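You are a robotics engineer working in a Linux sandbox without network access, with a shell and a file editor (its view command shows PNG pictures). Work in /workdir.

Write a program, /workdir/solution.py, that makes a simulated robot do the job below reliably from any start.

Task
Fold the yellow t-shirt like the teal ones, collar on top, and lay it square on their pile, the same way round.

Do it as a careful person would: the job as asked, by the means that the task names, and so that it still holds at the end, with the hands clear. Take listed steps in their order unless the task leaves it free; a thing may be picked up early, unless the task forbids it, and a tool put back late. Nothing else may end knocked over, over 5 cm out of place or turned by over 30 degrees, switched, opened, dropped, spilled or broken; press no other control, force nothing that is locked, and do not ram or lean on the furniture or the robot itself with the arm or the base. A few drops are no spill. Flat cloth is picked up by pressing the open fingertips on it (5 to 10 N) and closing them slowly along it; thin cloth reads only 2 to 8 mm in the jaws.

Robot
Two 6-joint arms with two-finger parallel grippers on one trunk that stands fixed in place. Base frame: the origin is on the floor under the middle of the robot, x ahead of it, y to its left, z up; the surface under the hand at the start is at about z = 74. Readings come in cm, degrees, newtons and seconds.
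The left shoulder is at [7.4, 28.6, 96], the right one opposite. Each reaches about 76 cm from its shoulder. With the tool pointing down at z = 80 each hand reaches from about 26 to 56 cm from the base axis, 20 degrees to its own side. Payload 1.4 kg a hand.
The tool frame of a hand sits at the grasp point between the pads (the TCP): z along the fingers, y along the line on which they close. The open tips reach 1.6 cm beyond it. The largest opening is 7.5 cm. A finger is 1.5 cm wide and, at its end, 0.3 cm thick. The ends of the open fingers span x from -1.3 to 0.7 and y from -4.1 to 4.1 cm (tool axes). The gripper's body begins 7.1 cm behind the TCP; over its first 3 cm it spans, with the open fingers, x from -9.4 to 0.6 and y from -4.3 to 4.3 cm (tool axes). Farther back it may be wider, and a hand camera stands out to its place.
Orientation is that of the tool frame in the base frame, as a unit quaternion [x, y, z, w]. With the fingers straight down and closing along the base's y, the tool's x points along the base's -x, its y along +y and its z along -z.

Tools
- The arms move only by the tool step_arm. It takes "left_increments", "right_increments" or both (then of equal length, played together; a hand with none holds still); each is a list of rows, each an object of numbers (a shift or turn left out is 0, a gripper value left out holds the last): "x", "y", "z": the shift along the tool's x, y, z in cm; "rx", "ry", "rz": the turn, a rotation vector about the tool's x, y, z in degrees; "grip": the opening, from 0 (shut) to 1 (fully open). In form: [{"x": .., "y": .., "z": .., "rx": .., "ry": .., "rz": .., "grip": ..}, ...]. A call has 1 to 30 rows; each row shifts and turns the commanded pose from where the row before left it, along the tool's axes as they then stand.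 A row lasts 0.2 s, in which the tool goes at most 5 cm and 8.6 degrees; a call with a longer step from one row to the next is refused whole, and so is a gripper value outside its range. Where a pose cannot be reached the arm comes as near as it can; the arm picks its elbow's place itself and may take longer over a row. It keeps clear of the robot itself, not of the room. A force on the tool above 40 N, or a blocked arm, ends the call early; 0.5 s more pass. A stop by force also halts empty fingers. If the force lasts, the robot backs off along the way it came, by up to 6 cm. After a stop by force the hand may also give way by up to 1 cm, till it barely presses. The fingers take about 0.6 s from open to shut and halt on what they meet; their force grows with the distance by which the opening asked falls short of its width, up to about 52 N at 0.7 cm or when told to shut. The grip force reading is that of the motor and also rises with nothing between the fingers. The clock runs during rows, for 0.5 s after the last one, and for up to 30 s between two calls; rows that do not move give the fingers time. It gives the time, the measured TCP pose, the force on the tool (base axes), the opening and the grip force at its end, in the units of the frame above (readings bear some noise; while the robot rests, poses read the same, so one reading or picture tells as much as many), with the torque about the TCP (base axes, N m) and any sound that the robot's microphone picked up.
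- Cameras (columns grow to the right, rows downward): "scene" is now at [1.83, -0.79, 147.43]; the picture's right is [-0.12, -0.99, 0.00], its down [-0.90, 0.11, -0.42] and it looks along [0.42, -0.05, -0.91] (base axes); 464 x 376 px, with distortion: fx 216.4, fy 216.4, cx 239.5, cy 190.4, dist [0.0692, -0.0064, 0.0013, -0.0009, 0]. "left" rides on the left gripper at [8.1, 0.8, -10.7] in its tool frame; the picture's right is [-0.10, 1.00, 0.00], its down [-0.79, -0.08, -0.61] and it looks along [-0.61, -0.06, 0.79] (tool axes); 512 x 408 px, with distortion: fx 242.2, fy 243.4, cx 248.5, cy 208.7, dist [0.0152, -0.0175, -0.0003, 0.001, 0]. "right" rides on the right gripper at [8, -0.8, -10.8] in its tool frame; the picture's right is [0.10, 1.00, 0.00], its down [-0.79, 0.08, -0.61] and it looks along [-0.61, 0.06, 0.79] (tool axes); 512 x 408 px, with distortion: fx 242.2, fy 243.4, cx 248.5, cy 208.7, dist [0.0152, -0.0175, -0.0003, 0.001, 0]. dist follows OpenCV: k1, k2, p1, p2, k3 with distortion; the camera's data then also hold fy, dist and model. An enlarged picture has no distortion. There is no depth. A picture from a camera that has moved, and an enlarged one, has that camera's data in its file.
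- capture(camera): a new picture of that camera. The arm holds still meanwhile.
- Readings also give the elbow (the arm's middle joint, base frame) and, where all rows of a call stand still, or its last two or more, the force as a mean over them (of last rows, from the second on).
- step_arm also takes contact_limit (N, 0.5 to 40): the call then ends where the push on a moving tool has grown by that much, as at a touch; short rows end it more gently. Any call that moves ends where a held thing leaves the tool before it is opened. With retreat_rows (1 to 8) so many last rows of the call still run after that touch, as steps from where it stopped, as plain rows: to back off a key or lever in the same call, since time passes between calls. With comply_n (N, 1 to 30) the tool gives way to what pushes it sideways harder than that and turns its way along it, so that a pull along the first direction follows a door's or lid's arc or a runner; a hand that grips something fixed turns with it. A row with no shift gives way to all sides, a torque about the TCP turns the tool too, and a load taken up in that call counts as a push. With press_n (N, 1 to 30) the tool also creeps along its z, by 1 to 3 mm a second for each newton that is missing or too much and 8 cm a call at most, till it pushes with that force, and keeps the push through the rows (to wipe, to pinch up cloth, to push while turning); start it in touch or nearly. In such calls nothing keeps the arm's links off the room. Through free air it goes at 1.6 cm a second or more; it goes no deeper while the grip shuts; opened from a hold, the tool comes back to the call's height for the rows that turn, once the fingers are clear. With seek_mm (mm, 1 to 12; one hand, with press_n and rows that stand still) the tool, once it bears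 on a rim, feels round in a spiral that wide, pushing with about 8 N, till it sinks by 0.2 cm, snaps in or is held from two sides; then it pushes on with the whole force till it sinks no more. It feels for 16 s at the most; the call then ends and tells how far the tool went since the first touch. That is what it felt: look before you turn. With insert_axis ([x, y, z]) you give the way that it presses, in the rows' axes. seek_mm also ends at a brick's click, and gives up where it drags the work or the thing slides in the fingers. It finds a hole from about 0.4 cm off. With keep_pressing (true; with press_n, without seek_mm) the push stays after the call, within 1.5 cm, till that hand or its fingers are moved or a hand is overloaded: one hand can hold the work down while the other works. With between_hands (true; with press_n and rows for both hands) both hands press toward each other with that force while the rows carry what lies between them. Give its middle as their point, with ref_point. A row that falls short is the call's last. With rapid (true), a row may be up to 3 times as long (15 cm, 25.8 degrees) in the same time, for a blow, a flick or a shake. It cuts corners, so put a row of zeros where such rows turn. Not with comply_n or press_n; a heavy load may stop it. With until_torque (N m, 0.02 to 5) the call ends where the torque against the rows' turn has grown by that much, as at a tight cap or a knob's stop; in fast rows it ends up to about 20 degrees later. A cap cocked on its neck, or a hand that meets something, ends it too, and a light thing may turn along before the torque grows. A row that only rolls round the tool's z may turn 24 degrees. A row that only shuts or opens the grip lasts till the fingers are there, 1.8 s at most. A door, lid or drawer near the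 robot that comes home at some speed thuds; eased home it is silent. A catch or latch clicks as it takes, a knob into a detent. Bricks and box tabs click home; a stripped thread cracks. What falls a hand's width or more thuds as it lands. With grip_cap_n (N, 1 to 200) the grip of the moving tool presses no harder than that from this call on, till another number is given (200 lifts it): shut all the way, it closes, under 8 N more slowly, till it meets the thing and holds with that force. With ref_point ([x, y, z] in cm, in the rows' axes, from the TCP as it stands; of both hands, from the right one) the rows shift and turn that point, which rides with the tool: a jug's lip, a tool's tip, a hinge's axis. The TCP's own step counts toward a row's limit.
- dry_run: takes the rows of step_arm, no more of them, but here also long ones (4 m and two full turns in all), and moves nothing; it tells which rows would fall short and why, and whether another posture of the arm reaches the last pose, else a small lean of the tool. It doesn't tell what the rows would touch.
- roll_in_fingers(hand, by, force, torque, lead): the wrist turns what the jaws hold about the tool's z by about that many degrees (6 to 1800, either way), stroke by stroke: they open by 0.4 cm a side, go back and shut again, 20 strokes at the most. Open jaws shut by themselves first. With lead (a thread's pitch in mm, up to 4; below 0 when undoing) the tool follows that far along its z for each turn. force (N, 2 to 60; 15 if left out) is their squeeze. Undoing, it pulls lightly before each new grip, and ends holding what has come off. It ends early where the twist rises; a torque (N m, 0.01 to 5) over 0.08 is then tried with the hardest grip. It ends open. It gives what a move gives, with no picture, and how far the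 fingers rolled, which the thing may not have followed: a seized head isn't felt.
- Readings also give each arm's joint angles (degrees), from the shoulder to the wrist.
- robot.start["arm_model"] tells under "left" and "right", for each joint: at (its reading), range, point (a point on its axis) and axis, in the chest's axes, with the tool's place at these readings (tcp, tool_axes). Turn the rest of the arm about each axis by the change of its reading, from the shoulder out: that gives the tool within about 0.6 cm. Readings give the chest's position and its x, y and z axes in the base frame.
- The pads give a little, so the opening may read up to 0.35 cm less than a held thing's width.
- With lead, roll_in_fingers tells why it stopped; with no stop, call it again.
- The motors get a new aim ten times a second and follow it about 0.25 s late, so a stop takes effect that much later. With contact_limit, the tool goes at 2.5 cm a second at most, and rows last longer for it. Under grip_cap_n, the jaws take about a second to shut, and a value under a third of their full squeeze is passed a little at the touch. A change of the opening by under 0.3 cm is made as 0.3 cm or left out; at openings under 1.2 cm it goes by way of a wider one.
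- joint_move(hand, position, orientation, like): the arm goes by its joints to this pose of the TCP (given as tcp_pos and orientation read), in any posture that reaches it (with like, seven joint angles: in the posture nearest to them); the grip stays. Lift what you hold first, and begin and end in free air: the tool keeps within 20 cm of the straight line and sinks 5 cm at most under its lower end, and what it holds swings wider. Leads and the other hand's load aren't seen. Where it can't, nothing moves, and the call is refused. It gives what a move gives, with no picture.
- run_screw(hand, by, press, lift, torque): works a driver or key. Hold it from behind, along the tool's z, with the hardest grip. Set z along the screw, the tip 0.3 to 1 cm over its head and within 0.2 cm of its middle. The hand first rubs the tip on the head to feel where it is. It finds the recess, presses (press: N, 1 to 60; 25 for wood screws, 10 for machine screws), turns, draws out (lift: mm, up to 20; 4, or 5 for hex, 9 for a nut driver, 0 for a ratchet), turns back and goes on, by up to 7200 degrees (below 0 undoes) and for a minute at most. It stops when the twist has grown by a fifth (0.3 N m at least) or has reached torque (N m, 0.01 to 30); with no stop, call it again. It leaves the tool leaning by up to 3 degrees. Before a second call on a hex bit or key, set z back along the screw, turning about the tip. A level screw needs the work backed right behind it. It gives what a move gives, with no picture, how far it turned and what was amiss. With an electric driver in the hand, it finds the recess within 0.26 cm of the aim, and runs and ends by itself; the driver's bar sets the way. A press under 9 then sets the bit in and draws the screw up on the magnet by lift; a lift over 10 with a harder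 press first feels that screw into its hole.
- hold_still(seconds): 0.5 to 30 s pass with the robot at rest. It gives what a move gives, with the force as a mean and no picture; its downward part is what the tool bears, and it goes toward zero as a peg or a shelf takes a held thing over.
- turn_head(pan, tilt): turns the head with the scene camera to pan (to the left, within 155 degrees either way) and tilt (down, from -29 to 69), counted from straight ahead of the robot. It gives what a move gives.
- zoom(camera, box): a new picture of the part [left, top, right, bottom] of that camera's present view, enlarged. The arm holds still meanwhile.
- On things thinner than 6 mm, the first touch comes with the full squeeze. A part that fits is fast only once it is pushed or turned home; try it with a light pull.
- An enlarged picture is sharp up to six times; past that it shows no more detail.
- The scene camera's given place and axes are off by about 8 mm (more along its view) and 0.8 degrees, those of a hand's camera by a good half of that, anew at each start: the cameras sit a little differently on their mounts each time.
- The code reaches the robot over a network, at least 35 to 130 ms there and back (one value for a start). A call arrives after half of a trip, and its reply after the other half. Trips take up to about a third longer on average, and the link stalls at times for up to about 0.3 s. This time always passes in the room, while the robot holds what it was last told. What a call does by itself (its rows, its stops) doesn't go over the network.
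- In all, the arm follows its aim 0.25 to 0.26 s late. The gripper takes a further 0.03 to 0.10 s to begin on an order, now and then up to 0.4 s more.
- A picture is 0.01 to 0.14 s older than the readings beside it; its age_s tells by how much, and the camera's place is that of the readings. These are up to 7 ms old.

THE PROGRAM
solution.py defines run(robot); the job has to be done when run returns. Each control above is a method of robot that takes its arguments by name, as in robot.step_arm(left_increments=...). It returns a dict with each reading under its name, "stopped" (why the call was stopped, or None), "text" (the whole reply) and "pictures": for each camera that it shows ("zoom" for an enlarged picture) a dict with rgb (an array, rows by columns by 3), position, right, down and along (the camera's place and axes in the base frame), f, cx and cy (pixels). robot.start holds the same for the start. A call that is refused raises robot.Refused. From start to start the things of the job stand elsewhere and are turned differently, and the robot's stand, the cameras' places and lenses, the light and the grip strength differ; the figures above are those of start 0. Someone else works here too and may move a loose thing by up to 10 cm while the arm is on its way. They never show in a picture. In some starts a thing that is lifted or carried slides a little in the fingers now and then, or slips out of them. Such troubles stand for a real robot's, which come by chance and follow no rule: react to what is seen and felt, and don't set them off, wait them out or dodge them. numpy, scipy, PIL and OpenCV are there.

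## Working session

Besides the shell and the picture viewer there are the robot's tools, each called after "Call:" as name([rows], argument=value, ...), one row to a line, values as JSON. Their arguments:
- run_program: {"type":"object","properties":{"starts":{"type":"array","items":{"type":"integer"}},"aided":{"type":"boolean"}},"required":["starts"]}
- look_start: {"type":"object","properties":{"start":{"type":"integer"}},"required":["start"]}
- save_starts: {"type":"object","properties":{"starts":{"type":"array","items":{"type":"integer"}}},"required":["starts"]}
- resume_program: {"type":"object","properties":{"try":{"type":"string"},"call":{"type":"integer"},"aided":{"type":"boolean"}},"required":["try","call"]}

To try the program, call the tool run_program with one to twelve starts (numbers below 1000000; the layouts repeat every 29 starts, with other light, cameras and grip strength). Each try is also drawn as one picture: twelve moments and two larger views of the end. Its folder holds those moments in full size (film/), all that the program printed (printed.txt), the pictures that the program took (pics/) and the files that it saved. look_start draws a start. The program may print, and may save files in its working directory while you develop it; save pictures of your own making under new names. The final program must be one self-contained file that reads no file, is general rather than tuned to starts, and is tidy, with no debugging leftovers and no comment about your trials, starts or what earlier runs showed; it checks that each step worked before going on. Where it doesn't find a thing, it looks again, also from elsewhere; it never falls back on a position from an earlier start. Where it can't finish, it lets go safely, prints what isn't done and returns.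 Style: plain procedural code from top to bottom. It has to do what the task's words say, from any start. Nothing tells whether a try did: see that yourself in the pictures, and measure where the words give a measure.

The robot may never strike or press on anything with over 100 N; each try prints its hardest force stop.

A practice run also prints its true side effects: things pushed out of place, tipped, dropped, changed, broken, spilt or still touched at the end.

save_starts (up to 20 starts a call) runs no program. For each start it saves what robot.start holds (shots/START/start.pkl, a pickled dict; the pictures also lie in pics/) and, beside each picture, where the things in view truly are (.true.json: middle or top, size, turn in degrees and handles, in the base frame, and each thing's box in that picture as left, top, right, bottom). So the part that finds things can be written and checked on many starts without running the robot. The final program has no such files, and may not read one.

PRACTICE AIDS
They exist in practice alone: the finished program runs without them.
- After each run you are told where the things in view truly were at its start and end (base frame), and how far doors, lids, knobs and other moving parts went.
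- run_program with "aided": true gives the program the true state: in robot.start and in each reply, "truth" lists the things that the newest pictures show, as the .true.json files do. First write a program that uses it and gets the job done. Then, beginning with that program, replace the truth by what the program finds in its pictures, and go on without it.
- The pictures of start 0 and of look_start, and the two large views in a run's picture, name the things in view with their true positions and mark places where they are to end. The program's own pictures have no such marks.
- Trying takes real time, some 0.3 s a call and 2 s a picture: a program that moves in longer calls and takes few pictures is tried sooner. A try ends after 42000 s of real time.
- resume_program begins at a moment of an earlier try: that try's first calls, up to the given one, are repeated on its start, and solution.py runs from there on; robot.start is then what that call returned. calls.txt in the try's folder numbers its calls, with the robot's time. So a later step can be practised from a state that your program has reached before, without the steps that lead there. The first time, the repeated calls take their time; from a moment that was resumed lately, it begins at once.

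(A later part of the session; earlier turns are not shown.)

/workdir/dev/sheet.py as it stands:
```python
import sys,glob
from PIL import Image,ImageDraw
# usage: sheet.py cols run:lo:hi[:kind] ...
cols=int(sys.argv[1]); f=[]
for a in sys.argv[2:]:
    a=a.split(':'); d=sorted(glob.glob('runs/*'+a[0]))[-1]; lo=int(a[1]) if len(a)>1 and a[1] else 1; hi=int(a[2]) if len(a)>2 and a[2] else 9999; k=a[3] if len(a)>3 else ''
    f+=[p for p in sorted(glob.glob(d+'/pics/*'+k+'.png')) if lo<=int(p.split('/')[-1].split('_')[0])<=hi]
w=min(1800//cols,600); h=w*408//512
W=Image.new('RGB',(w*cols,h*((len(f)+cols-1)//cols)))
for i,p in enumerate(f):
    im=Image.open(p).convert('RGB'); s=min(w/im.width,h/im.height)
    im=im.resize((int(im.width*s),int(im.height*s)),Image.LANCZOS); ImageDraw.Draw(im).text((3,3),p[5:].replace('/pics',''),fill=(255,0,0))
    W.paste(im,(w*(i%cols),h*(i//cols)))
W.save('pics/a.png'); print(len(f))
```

View /workdir/runs/054_start295/film.png

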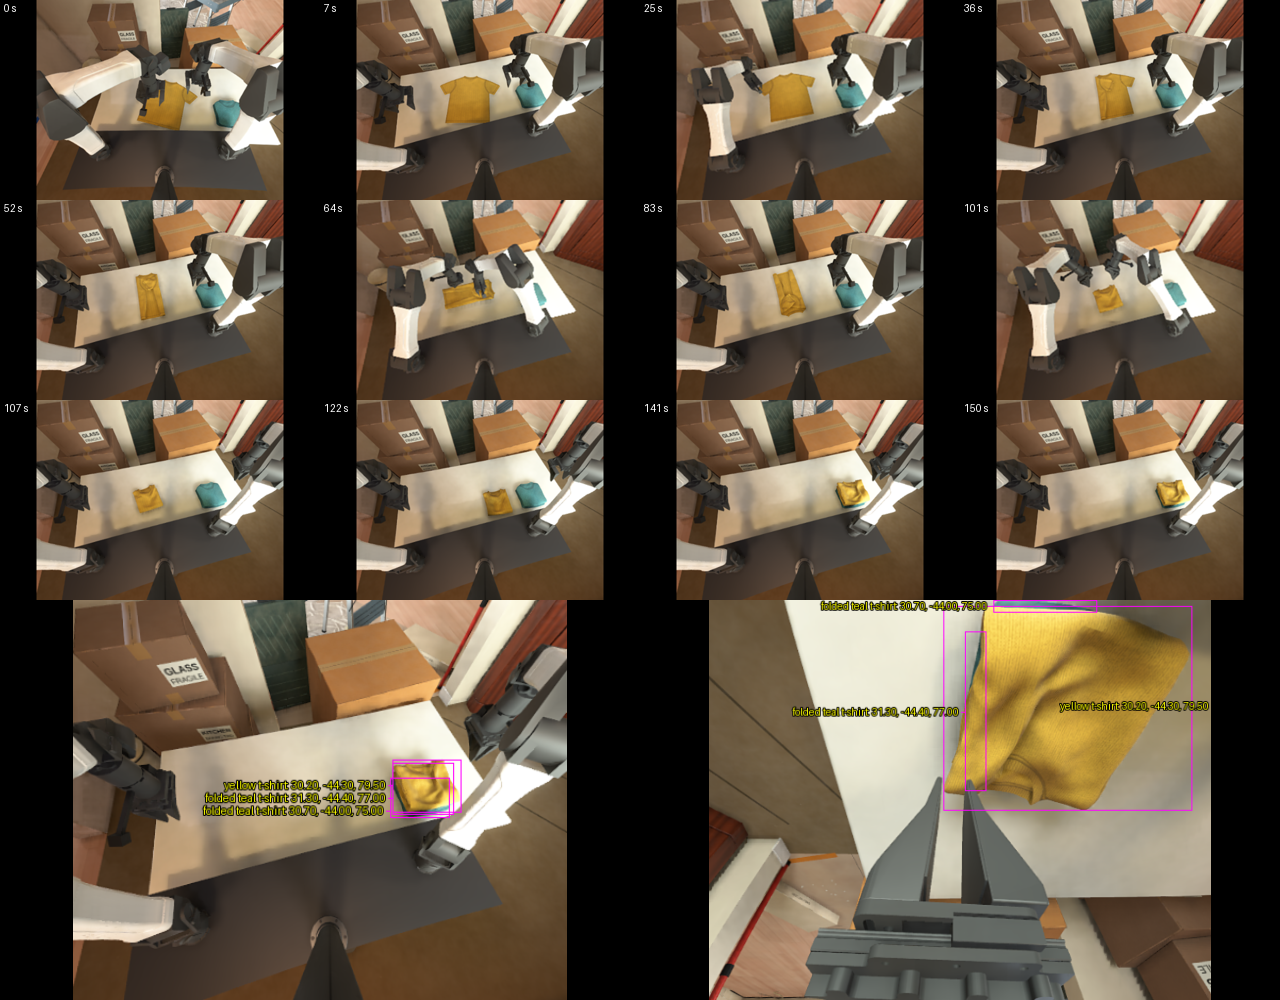

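```bash
cd /workdir && cmp solution.py runs/054_start295/solution.py && echo same; python3 -c "
from PIL import Image
import glob
for f in sorted(glob.glob('runs/054_*/film.png')): print(f, Image.open(f).size)
"; ls runs/054_start317; ls shots | wc -l; ls shots/0 shots/0/pics; cat v.sh; ls dev
```

```text
same
runs/054_start295/film.png (1280, 1000)
runs/054_start298/film.png (1280, 1000)
runs/054_start300/film.png (1280, 1000)
runs/054_start303/film.png (1280, 1000)
runs/054_start304/film.png (1280, 1000)
runs/054_start305/film.png (1280, 1000)
runs/054_start306/film.png (1280, 1000)
runs/054_start311/film.png (1280, 1000)
runs/054_start312/film.png (1280, 1000)
runs/054_start314/film.png (1280, 1000)
runs/054_start316/film.png (1280, 1000)
runs/054_start317/film.png (1280, 1000)
calls.txt
film.png
printed.txt
solution.py
69
shots/0:
pics
start.pkl

shots/0/pics:
000_left.json
000_left.png
000_left.true.json
000_right.json
000_right.png
000_right.true.json
000_scene.json
000_scene.png
000_scene.true.json
cd /workdir; date; d=$(ls -d runs/*$1 | tail -1); python3 dev/sheet.py ${2:-5} ${d#runs/}; grep -v "'size'" $d/log.txt | cut -c1-200
big.py
crop.py
dr.py
draw.py
e1.py
e2.py
e3.py
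e4.py
ed.py
end.py
f.py
h.py
half.py
hv.py
inject.py
kin.py
l2.sh
l3.sh
lg.sh
lib0.py
lib1.py
loc.py
m.py
mk.sh
mock.py
nk.py
p.py
pats.py
per.py
pk.py
q.py
shadow.py
sheet.py
sl.py
st.py
t1.py
t10.py
t11.py
t2.py
t3.py
t4.py
t5.py
t6.py
t7.py
t8.py
t9.py
tt.py
vis0.py
w.py
x.sh
xv.sh
```

```bash
cd /workdir && python3 - <<'P'
from PIL import Image, ImageDraw
import glob
fs=sorted(glob.glob('runs/054_*/film.png'))
W,H=502,400
sheet=Image.new('RGB',(W*3,H*4))
for i,f in enumerate(fs):
    im=Image.open(f).convert('RGB').crop((709,600,1211,1000)); ImageDraw.Draw(im).text((4,385),f[5:17],fill=(255,0,0))
    sheet.paste(im,((i%3)*W,(i//3)*H))
sheet.save('pics/ends054_hand.png')
sheet=Image.new('RGB',(400*4,400*3))
import numpy as np
for i,f in enumerate(fs):
    im=Image.open(f).convert('RGB'); a=np.array(im.crop((960,400,1280,600))).astype(int)
    y=(a[...,0]>150)&(a[...,0]-a[...,2]>100)&(a[...,1]>0.72*a[...,0])
    ys,xs=np.nonzero(y); cx,cy=960+np.median(xs),400+np.median(ys)
    c=im.crop((int(cx-30),int(cy-30),int(cx+30),int(cy+30))).resize((400,400),Image.BICUBIC); ImageDraw.Draw(c).text((4,385),f[5:17],fill=(255,0,0))
    sheet.paste(c,((i%4)*400,(i//4)*400))
sheet.save('pics/ends054_scene.png')
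P
```

```text
(no output)
```

View /workdir/pics/ends054_hand.png

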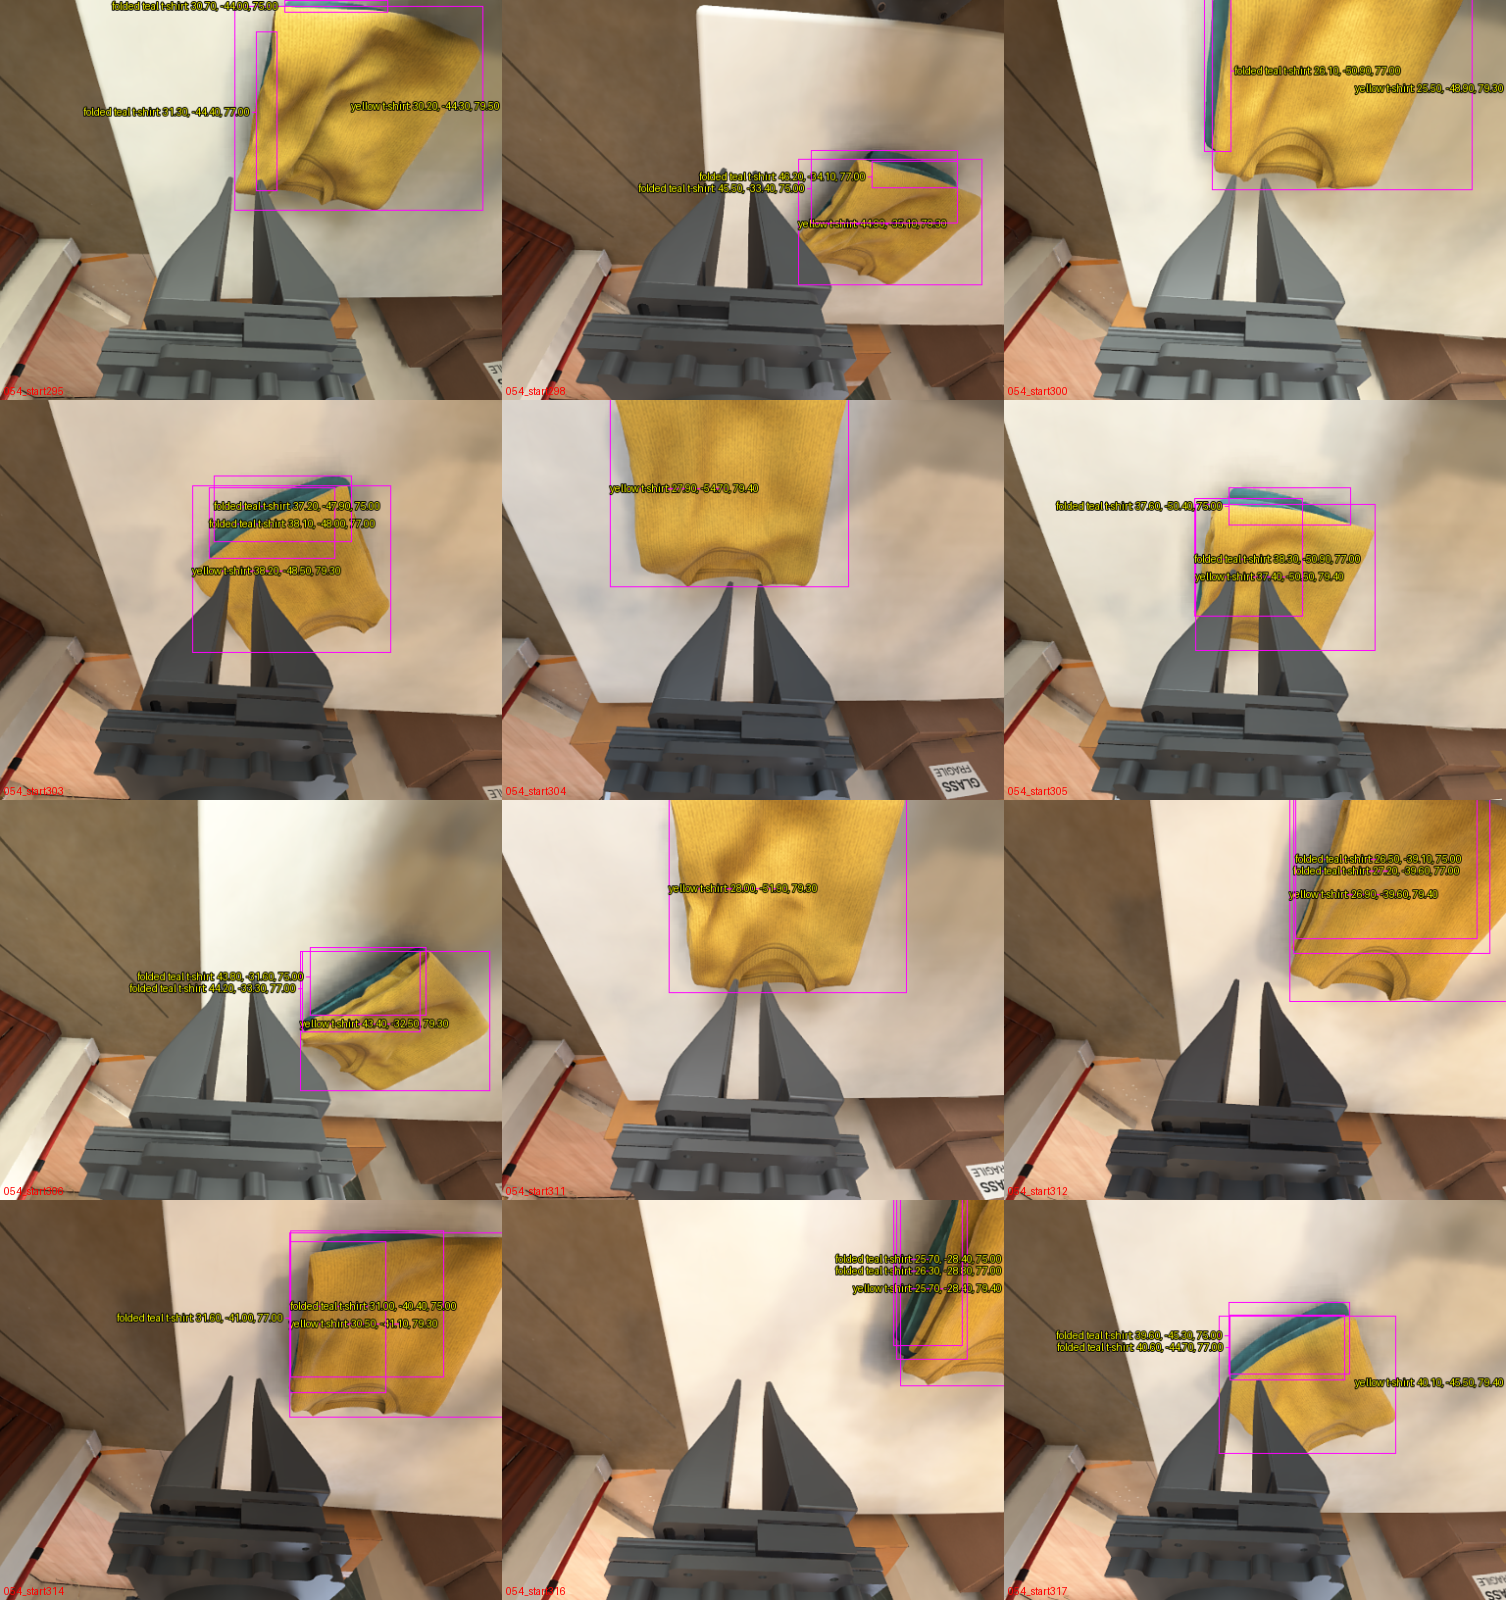

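View /workdir/pics/ends054_scene.png

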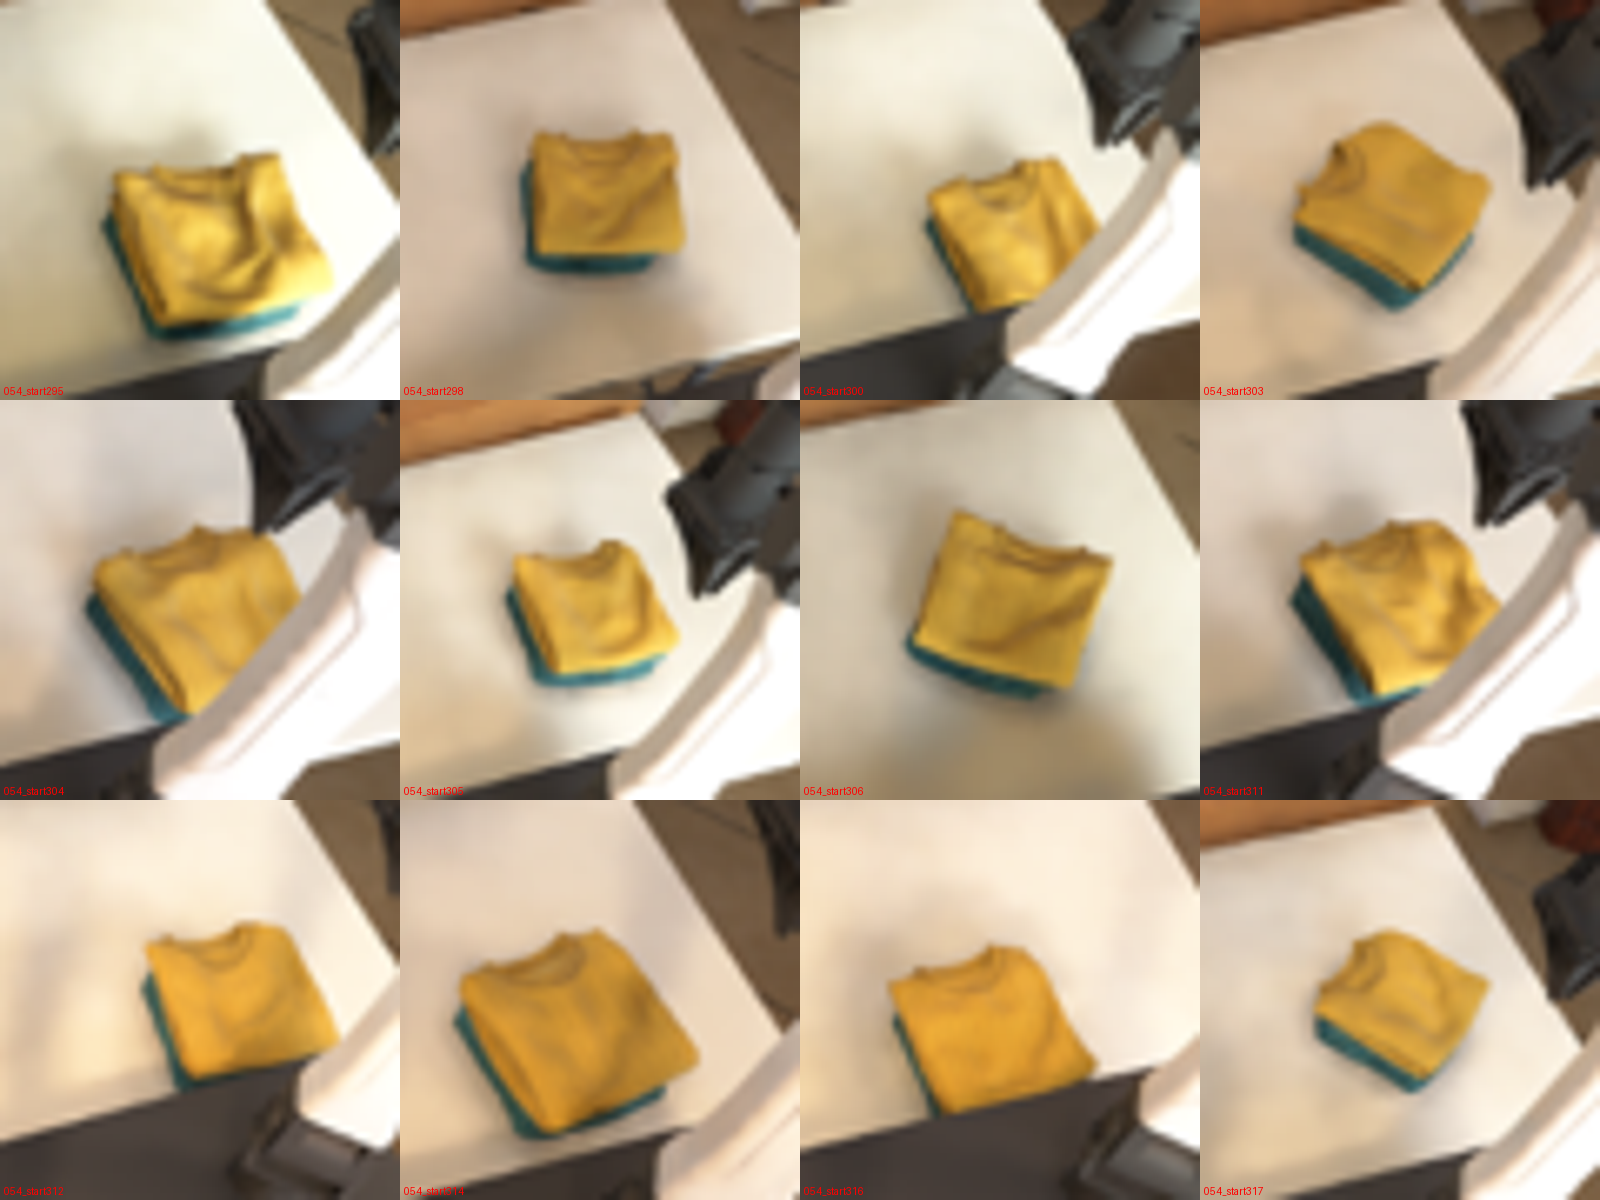

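```bash
cd /workdir && cp solution.py old/solution_054.py && python3 - <<'P'
import numpy as np
D={295:([30.2,-44.3],[[38.2,-39.0],[35.2,-51.1]],[39.6,-47.4],[31.3,-44.4],-92,[31.3,-44.4]),
298:([44.9,-35.1],[[54.6,-31.6],[48.7,-43.2]],[54.3,-37.7],[46.2,-34.1],-105,[46.3,-34.0]),
300:([25.5,-48.9],[[33.5,-43.4],[32.4,-55.1]],[35.0,-49.6],[26.1,-50.9],-89,[26.2,-49.6]),
303:([38.2,-48.5],[[42.4,-39.8],[46.7,-50.3]],[45.2,-42.1],[38.1,-48.0],-60,[38.1,-48.0]),
304:([27.9,-54.7],[[35.2,-48.3],[33.7,-59.8]],[37.2,-54.5],[28.6,-54.8],-85,[28.6,-54.8]),
305:([37.4,-50.5],[[45.5,-45.8],[42.4,-57.5]],[46.9,-52.8],[38.3,-50.9],-98,[38.3,-50.9]),
306:([43.4,-32.5],[[53.7,-31.9],[44.4,-41.6]],[50.6,-38.9],[44.2,-33.3],-127,[44.7,-32.7]),
311:([28.0,-51.9],[[35.5,-46.6],[33.8,-58.4]],[38.1,-51.4],[28.8,-51.6],-85,[28.8,-51.5]),
312:([26.9,-39.6],[[34.7,-34.7],[33.1,-45.3]],[36.5,-40.0],[27.2,-39.6],-95,[27.2,-39.6]),
314:([30.5,-41.1],[[36.8,-34.2],[37.7,-46.2]],[40.3,-40.4],[31.6,-41.0],-85,[31.6,-41.0]),
316:([25.7,-28.4],[[32.2,-22.7],[32.5,-34.0]],[35.6,-28.2],[26.3,-28.8],-87,[26.3,-28.8]),
317:([40.1,-45.5],[[43.3,-36.5],[47.9,-46.8]],[48.2,-39.9],[40.6,-44.7],-52,[40.6,-44.7])}
for k,(m,h,c,t,w,t0) in D.items():
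    a=np.radians(w+90); R=np.array([[np.cos(a),np.sin(a)],[-np.sin(a),np.cos(a)]]); f=lambda p:(R@(np.array(p)-t)).round(1)
    print(k,'middle',f(m),'collar',f(c),'hem',f(h[0]),f(h[1]),'teal moved %.1f'%np.linalg.norm(np.subtract(t,t0)))
P
```

```text
295 middle [-1.1  0.1] collar [ 8.4 -2.7] hem [6.7 5.6] [ 4.1 -6.6] teal moved 0.0
298 middle [-1.  -1.3] collar [ 8.8 -1.4] hem [7.5 4.6] [ 4.8 -8.1] teal moved 0.1
300 middle [-0.6  2. ] collar [8.9 1.1] hem [7.5 7.4] [ 6.2 -4.3] teal moved 1.3
303 middle [-0.2 -0.5] collar [9.1 1.6] hem [7.8 5. ] [ 6.3 -6.3] teal moved 0.0
304 middle [-0.7  0.2] collar [ 8.6 -0.5] hem [7.1 5.9] [ 4.6 -5.4] teal moved 0.0
305 middle [-0.9  0.3] collar [ 8.8 -0.7] hem [6.4 6.1] [ 5. -6.] teal moved 0.0
306 middle [-1.1  0.2] collar [ 8.5 -0.6] hem [6.7 6.8] [ 5.2 -6.5] teal moved 0.8
311 middle [-0.8 -0.2] collar [ 9.3 -0.6] hem [7.1 4.4] [ 4.4 -7.2] teal moved 0.1
312 middle [-0.3 -0. ] collar [9.3 0.4] hem [7.  5.5] [ 6.4 -5.2] teal moved 0.0
314 middle [-1.1 -0. ] collar [ 8.7 -0.2] hem [5.8 6.3] [ 5.6 -5.7] teal moved 0.0
316 middle [-0.6  0.4] collar [9.3 0.1] hem [6.2 5.8] [ 5.9 -5.5] teal moved 0.0
317 middle [-0.9 -0.3] collar [ 8.9 -0.9] hem [7.2 4.8] [ 4.5 -6.1] teal moved 0.0
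```

Call:
run_program(starts=[319,320,321,322,323,325,326,328,330,331,342,344])

```text
start 319: the program ran to its end; ended at 139 s after 121 calls; force stops 0; side effects: none; picture: runs/055_start319/film.png
truly, at the start (base frame, cm): yellow t-shirt middle [38.7, -2.0, 74.2], its own corners (two of the hem, then the upper outer ends) [[19.0, -18.1, 74.2], [17.4, 11.9, 74.2], [47.5, 21.5, 74.3], [50.0, -24.4, 74.3]], the middle of its top edge [56.7, -1.0, 74.2], 100% lying open; folded teal t-shirt middle [31.7, -46.2, 77.0], turned -122.0 degrees; folded teal t-shirt middle [30.9, -45.1, 75.0], turned -125.0 degrees
truly, at the end (base frame, cm): yellow t-shirt middle [30.5, -45.2, 79.6], its own corners (two of the hem, then the upper outer ends) [[38.8, -44.2, 78.6], [33.8, -52.5, 78.8], [34.4, -45.5, 79.6], [33.2, -43.3, 78.6]], the middle of its top edge [38.3, -51.1, 78.2], 29% lying open; folded teal t-shirt middle [31.7, -46.2, 77.0], turned -122.0 degrees; folded teal t-shirt middle [30.9, -45.1, 75.0], turned -125.0 degrees

start 320: the program ran to its end; ended at 163 s after 133 calls; force stops 0; side effects: none; picture: runs/055_start320/film.png
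truly, at the start (base frame, cm): yellow t-shirt middle [50.5, 0.8, 74.2], its own corners (two of the hem, then the upper outer ends) [[27.2, -9.6, 74.2], [33.7, 19.9, 74.2], [65.3, 21.1, 74.3], [55.4, -23.9, 74.3]], the middle of its top edge [68.1, -3.1, 74.2], 100% lying open; folded teal t-shirt middle [42.3, -39.5, 77.0], turned -100.0 degrees; folded teal t-shirt middle [41.6, -39.0, 75.0], turned -102.0 degrees
truly, at the end (base frame, cm): yellow t-shirt middle [41.2, -38.5, 79.3], its own corners (two of the hem, then the upper outer ends) [[49.6, -35.5, 78.6], [46.4, -45.0, 78.6], [45.0, -36.2, 79.4], [46.2, -40.6, 78.9]], the middle of its top edge [50.3, -41.6, 78.2], 30% lying open; folded teal t-shirt middle [42.3, -39.5, 77.0], turned -100.0 degrees; folded teal t-shirt middle [41.6, -39.0, 75.0], turned -102.0 degrees

start 321: the program ran to its end; ended at 153 s after 124 calls; force stops 0; side effects: none; picture: runs/055_start321/film.png
truly, at the start (base frame, cm): yellow t-shirt middle [41.2, -5.8, 74.2], its own corners (two of the hem, then the upper outer ends) [[20.8, -21.0, 74.2], [20.6, 9.1, 74.2], [51.1, 17.3, 74.3], [51.4, -28.8, 74.3]], the middle of its top edge [59.2, -5.7, 74.2], 100% lying open; folded teal t-shirt middle [36.0, -45.9, 77.0], turned -106.0 degrees; folded teal t-shirt middle [35.2, -45.4, 75.0], turned -109.0 degrees
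truly, at the end (base frame, cm): yellow t-shirt middle [34.5, -45.9, 79.3], its own corners (two of the hem, then the upper outer ends) [[44.0, -43.9, 78.7], [37.1, -54.4, 78.6], [40.0, -44.0, 79.7], [37.2, -49.4, 78.9]], the middle of its top edge [44.0, -48.8, 78.2], 29% lying open; folded teal t-shirt middle [36.0, -46.0, 77.0], turned -106.0 degrees; folded teal t-shirt middle [35.2, -45.4, 75.0], turned -109.0 degrees

start 322: the program ran to its end; ended at 138 s after 122 calls; force stops 0; side effects: none; picture: runs/055_start322/film.png
truly, at the start (base frame, cm): yellow t-shirt middle [41.1, 6.2, 74.2], its own corners (two of the hem, then the upper outer ends) [[19.5, -7.3, 74.2], [21.8, 22.8, 74.2], [52.9, 28.5, 74.3], [49.5, -17.5, 74.3]], the middle of its top edge [59.0, 4.9, 74.2], 100% lying open; folded teal t-shirt middle [33.9, -37.9, 77.0], turned -111.0 degrees; folded teal t-shirt middle [33.1, -37.3, 75.0], turned -114.0 degrees
truly, at the end (base frame, cm): yellow t-shirt middle [33.3, -37.0, 79.6], its own corners (two of the hem, then the upper outer ends) [[41.8, -34.7, 78.6], [37.0, -46.0, 78.5], [35.2, -38.8, 79.2], [37.3, -34.4, 78.5]], the middle of its top edge [41.5, -41.1, 78.2], 28% lying open; folded teal t-shirt middle [33.9, -37.9, 77.0], turned -111.0 degrees; folded teal t-shirt middle [33.1, -37.3, 75.0], turned -114.0 degrees

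start 323: the program ran to its end; ended at 166 s after 133 calls; force stops 1, the hardest at 40 N; side effects: none; picture: runs/055_start323/film.png
truly, at the start (base frame, cm): yellow t-shirt middle [41.0, 9.3, 74.2], its own corners (two of the hem, then the upper outer ends) [[19.1, -3.6, 74.2], [22.1, 26.4, 74.2], [53.3, 31.2, 74.3], [48.7, -14.6, 74.3]], the middle of its top edge [58.9, 7.5, 74.2], 100% lying open; folded teal t-shirt middle [33.3, -35.0, 77.0], turned -92.0 degrees; folded teal t-shirt middle [32.7, -34.6, 75.0], turned -95.0 degrees
truly, at the end (base frame, cm): yellow t-shirt middle [32.3, -35.2, 79.4], its own corners (two of the hem, then the upper outer ends) [[40.4, -30.8, 78.7], [38.8, -41.3, 79.0], [38.3, -35.8, 79.2], [32.7, -29.4, 79.6]], the middle of its top edge [41.8, -34.6, 78.2], 29% lying open; folded teal t-shirt middle [33.3, -35.0, 77.0], turned -92.0 degrees; folded teal t-shirt middle [32.7, -34.6, 75.0], turned -95.0 degrees
While folding it in half: stopped in row 4 (left hand): the force on the tool passed its limit at 40 N (the readings are from after the stop); the commanded pose is now the measured one

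start 325: the program ran to its end; ended at 146 s after 122 calls; force stops 0; side effects: none; picture: runs/055_start325/film.png
truly, at the start (base frame, cm): yellow t-shirt middle [50.0, -5.0, 74.2], its own corners (two of the hem, then the upper outer ends) [[27.2, -16.3, 74.2], [32.3, 13.3, 74.2], [63.9, 16.0, 74.3], [56.0, -29.4, 74.3]], the middle of its top edge [67.7, -8.1, 74.2], 100% lying open; folded teal t-shirt middle [44.4, -46.3, 77.0], turned -61.0 degrees; folded teal t-shirt middle [43.5, -46.2, 75.0], turned -63.0 degrees
truly, at the end (base frame, cm): yellow t-shirt middle [43.5, -46.1, 79.4], its own corners (two of the hem, then the upper outer ends) [[47.7, -37.7, 78.6], [52.6, -48.1, 78.7], [45.1, -42.1, 79.6], [46.4, -45.0, 78.5]], the middle of its top edge [51.7, -41.6, 78.4], 28% lying open; folded teal t-shirt middle [44.4, -46.3, 77.0], turned -61.0 degrees; folded teal t-shirt middle [43.5, -46.2, 75.0], turned -63.0 degrees

start 326: the program ran to its end; ended at 150 s after 124 calls; force stops 0; side effects: none; picture: runs/055_start326/film.png
truly, at the start (base frame, cm): yellow t-shirt middle [45.2, 4.6, 74.2], its own corners (two of the hem, then the upper outer ends) [[21.7, -5.3, 74.2], [28.7, 24.0, 74.2], [60.3, 24.6, 74.3], [49.7, -20.1, 74.3]], the middle of its top edge [62.7, 0.4, 74.2], 100% lying open; folded teal t-shirt middle [34.1, -33.6, 77.0], turned -83.0 degrees; folded teal t-shirt middle [33.5, -32.9, 75.0], turned -85.0 degrees
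truly, at the end (base frame, cm): yellow t-shirt middle [33.7, -33.9, 79.4], its own corners (two of the hem, then the upper outer ends) [[39.2, -27.5, 78.6], [39.3, -40.0, 78.6], [36.4, -29.5, 80.0], [39.1, -35.0, 78.8]], the middle of its top edge [43.5, -32.9, 78.2], 29% lying open; folded teal t-shirt middle [34.1, -33.6, 77.0], turned -83.0 degrees; folded teal t-shirt middle [33.5, -32.9, 75.0], turned -85.0 degrees

start 328: the program ran to its end; ended at 148 s after 124 calls; force stops 0; side effects: none; picture: runs/055_start328/film.png
truly, at the start (base frame, cm): yellow t-shirt middle [38.0, 7.5, 74.2], its own corners (two of the hem, then the upper outer ends) [[16.7, -6.5, 74.2], [18.3, 23.5, 74.2], [49.3, 29.9, 74.3], [46.9, -16.0, 74.3]], the middle of its top edge [56.0, 6.5, 74.2], 100% lying open; folded teal t-shirt middle [36.9, -34.3, 77.0], turned -96.0 degrees; folded teal t-shirt middle [36.2, -33.7, 75.0], turned -99.0 degrees
truly, at the end (base frame, cm): yellow t-shirt middle [35.9, -34.3, 79.3], its own corners (two of the hem, then the upper outer ends) [[44.7, -31.0, 78.7], [42.2, -42.6, 78.7], [38.8, -31.4, 80.0], [37.3, -30.1, 78.8]], the middle of its top edge [45.0, -37.3, 78.2], 29% lying open; folded teal t-shirt middle [36.9, -34.3, 77.0], turned -96.0 degrees; folded teal t-shirt middle [36.2, -33.7, 75.0], turned -99.0 degrees

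start 330: the program ran to its end; ended at 148 s after 122 calls; force stops 0; side effects: none; picture: runs/055_start330/film.png
truly, at the start (base frame, cm): yellow t-shirt middle [52.8, 6.9, 74.2], its own corners (two of the hem, then the upper outer ends) [[33.2, -9.3, 74.2], [31.5, 20.8, 74.2], [61.6, 30.5, 74.3], [64.2, -15.5, 74.3]], the middle of its top edge [70.8, 7.9, 74.2], 100% lying open; folded teal t-shirt middle [48.8, -38.6, 77.0], turned -93.0 degrees; folded teal t-shirt middle [48.2, -38.1, 75.0], turned -96.0 degrees
truly, at the end (base frame, cm): yellow t-shirt middle [47.6, -38.3, 79.4], its own corners (two of the hem, then the upper outer ends) [[54.2, -33.7, 78.6], [54.4, -46.2, 78.9], [50.4, -35.4, 79.9], [51.6, -40.4, 79.1]], the middle of its top edge [57.3, -40.6, 78.2], 29% lying open; folded teal t-shirt middle [48.8, -38.6, 77.0], turned -93.0 degrees; folded teal t-shirt middle [48.2, -38.1, 75.0], turned -96.0 degrees

start 331: the program ran to its end; ended at 134 s after 110 calls; force stops 0; side effects: none; picture: runs/055_start331/film.png
truly, at the start (base frame, cm): yellow t-shirt middle [42.2, -2.3, 74.2], its own corners (two of the hem, then the upper outer ends) [[21.5, -17.2, 74.2], [21.8, 13.0, 74.2], [52.5, 20.6, 74.3], [52.0, -25.5, 74.3]], the middle of its top edge [60.2, -2.5, 74.2], 100% lying open; folded teal t-shirt middle [32.2, -47.7, 77.0], turned -86.0 degrees; folded teal t-shirt middle [31.6, -47.3, 75.0], turned -89.0 degrees
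truly, at the end (base frame, cm): yellow t-shirt middle [31.1, -47.6, 79.4], its own corners (two of the hem, then the upper outer ends) [[39.0, -41.3, 78.7], [37.5, -54.1, 78.6], [36.0, -45.7, 78.7], [30.7, -38.8, 79.8]], the middle of its top edge [40.7, -48.5, 78.3], 29% lying open; folded teal t-shirt middle [32.2, -47.7, 77.0], turned -86.0 degrees; folded teal t-shirt middle [31.6, -47.3, 75.0], turned -89.0 degrees

start 342: the program ran to its end; ended at 142 s after 122 calls; force stops 0; side effects: none; picture: runs/055_start342/film.png
truly, at the start (base frame, cm): yellow t-shirt middle [40.9, 0.1, 74.2], its own corners (two of the hem, then the upper outer ends) [[18.0, -11.1, 74.2], [23.4, 18.6, 74.2], [54.9, 21.0, 74.3], [46.7, -24.4, 74.3]], the middle of its top edge [58.6, -3.1, 74.2], 100% lying open; folded teal t-shirt middle [27.0, -42.8, 77.0], turned -93.0 degrees; folded teal t-shirt middle [26.4, -42.3, 75.0], turned -96.0 degrees
truly, at the end (base frame, cm): yellow t-shirt middle [27.0, -42.4, 79.3], its own corners (two of the hem, then the upper outer ends) [[35.9, -37.9, 78.4], [33.4, -49.6, 78.7], [31.2, -39.8, 80.2], [27.3, -38.5, 79.0]], the middle of its top edge [36.5, -42.9, 78.2], 28% lying open; folded teal t-shirt middle [26.8, -44.2, 77.0], turned -95.0 degrees; folded teal t-shirt middle [26.4, -42.4, 75.0], turned -96.0 degrees

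start 344: the program ran to its end; ended at 148 s after 125 calls; force stops 0; side effects: none; picture: runs/055_start344/film.png
truly, at the start (base frame, cm): yellow t-shirt middle [51.4, 8.6, 74.2], its own corners (two of the hem, then the upper outer ends) [[29.7, -4.7, 74.2], [32.2, 25.3, 74.2], [63.3, 30.8, 74.3], [59.6, -15.1, 74.3]], the middle of its top edge [69.3, 7.2, 74.2], 100% lying open; folded teal t-shirt middle [44.9, -40.9, 77.0], turned -73.0 degrees; folded teal t-shirt middle [44.1, -40.2, 75.0], turned -75.0 degrees
truly, at the end (base frame, cm): yellow t-shirt middle [44.3, -41.0, 79.3], its own corners (two of the hem, then the upper outer ends) [[49.5, -32.8, 78.7], [52.8, -44.5, 79.2], [45.3, -37.8, 79.0], [49.7, -39.5, 78.9]], the middle of its top edge [53.9, -39.9, 78.2], 31% lying open; folded teal t-shirt middle [44.9, -40.9, 77.0], turned -73.0 degrees; folded teal t-shirt middle [44.1, -40.2, 75.0], turned -75.0 degrees
```

```bash
cd /workdir && python3 dev/m.py 055_start319:31.7,-46.2,-122 055_start320:42.3,-39.5,-100 055_start321:36.0,-46.0,-106 055_start322:33.9,-37.9,-111 055_start323:33.3,-35.0,-92 055_start325:44.4,-46.3,-61 055_start326:34.1,-33.6,-83 055_start328:36.9,-34.3,-96 055_start330:48.8,-38.6,-93 055_start331:32.2,-47.7,-86 055_start342:26.8,-44.2,-95 055_start344:44.9,-40.9,-73; cp pics/a.png pics/ends055.png; cat runs/055_start323/calls.txt | sed -n 40,90p
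```

```text
055_start319 cam [ 0.9  0.3 -0.4 -0.4  0.   1. ] 
   outer u -9.2..9.4 (18.7) v -9.8..9.2 (19.0) | median u -8.9..8.6 (17.6) v -9.4..9.1 (18.5) | turn 0 fill 0.88
055_start320 cam [-0.2  0.3 -0.8 -0.7 -0.2 -0.5] 
   outer u -10.6..8.9 (19.5) v -8.9..10.8 (19.6) | median u -10.4..7.2 (17.6) v -7.9..10.1 (18.0) | turn -2 fill 0.85
055_start321 cam [-0.5 -0.2  2.1 -0.7  0.7 -0.7] 
   outer u -10.4..9.4 (19.9) v -10.6..8.6 (19.2) | median u -10.1..7.8 (17.9) v -9.8..7.8 (17.6) | turn -4 fill 0.87
055_start322 cam [ 0.4  0.1  0.1 -0.1  0.2 -0.1] 
   outer u -8.8..9.6 (18.4) v -9.9..9.4 (19.4) | median u -8.6..9.2 (17.8) v -9.5..9.3 (18.8) | turn -3 fill 0.88
055_start323 cam [-0.3  0.1  0.8  0.8  0.   0.5] 
   outer u -9.4..9.7 (19.1) v -10.1..8.5 (18.6) | median u -9.1..9.0 (18.1) v -9.7..8.4 (18.1) | turn -2 fill 0.90
055_start325 cam [-0.   0.5  0.8  0.5  0.3  0.6] 
   outer u -9.6..9.4 (19.0) v -10.6..9.5 (20.1) | median u -9.2..8.7 (17.9) v -10.4..9.4 (19.8) | turn 0 fill 0.89
055_start326 cam [-0.4  0.2  1.2 -0.5  0.4 -0.6] 
   outer u -9.9..9.9 (19.9) v -10.6..8.7 (19.2) | median u -9.2..9.0 (18.2) v -10.4..8.6 (19.0) | turn 4 fill 0.90
055_start328 cam [ 0.6  0.1 -0.7 -0.1  0.4  0.7] 
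   outer u -9.1..9.8 (18.9) v -10.0..9.2 (19.2) | median u -8.9..9.1 (17.9) v -9.4..9.2 (18.6) | turn -2 fill 0.89
055_start330 cam [-0.8  0.3 -1.4 -0.5 -0.7  0.3] 
   outer u -10.2..8.5 (18.8) v -9.6..9.8 (19.4) | median u -10.2..7.8 (17.9) v -9.1..9.3 (18.4) | turn -1 fill 0.89
055_start331 cam [ 0.1  0.6  1.7 -0.4 -0.  -0.5] 
   outer u -9.9..9.2 (19.1) v -12.0..9.5 (21.5) | median u -9.7..8.5 (18.2) v -10.8..9.4 (20.1) | turn -8 fill 0.85
055_start342 cam [-0.4 -0.2  0.3  0.5  0.1 -0. ] 
   outer u -8.2..11.1 (19.3) v -8.0..10.9 (18.9) | median u -7.8..10.2 (18.0) v -7.9..10.8 (18.7) | turn 1 fill 0.88
055_start344 cam [-0.1  1.  -0.5 -0.5  0.8  0.3] 
   outer u -9.7..9.4 (19.1) v -11.4..10.1 (21.4) | median u -9.4..8.6 (18.0) v -10.8..9.9 (20.7) | turn -3 fill 0.89
40 50.1 s step_arm
41 52.6 s step_arm
42 55.2 s step_arm
43 55.3 s capture
44 55.5 s zoom
45 55.7 s capture
46 55.9 s zoom
47 59.0 s step_arm
48 59.1 s zoom
49 59.3 s capture
50 59.4 s capture
51 60.9 s step_arm
52 62.2 s step_arm
53 66.3 s step_arm
54 67.3 s step_arm
55 70.7 s step_arm
56 71.0 s capture
57 71.2 s zoom
58 74.6 s step_arm
59 74.7 s zoom
60 74.8 s capture
61 75.0 s capture
62 76.4 s step_arm
63 77.7 s step_arm
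64 81.4 s step_arm
65 82.5 s step_arm
66 86.0 s step_arm
67 86.1 s capture
68 86.3 s zoom
69 89.6 s step_arm
70 89.8 s zoom
71 89.9 s capture
72 90.1 s capture
73 91.8 s step_arm
74 92.9 s hold_still
75 94.1 s step_arm
76 97.6 s step_arm
77 97.8 s capture
78 98.0 s zoom
79 101.4 s step_arm
80 101.5 s zoom
81 101.7 s capture
82 101.8 s capture
83 103.3 s step_arm
84 104.5 s step_arm
85 105.8 s step_arm
86 107.9 s step_arm
87 110.1 s step_arm
88 110.2 s zoom
89 113.4 s step_arm
90 115.7 s step_arm
```

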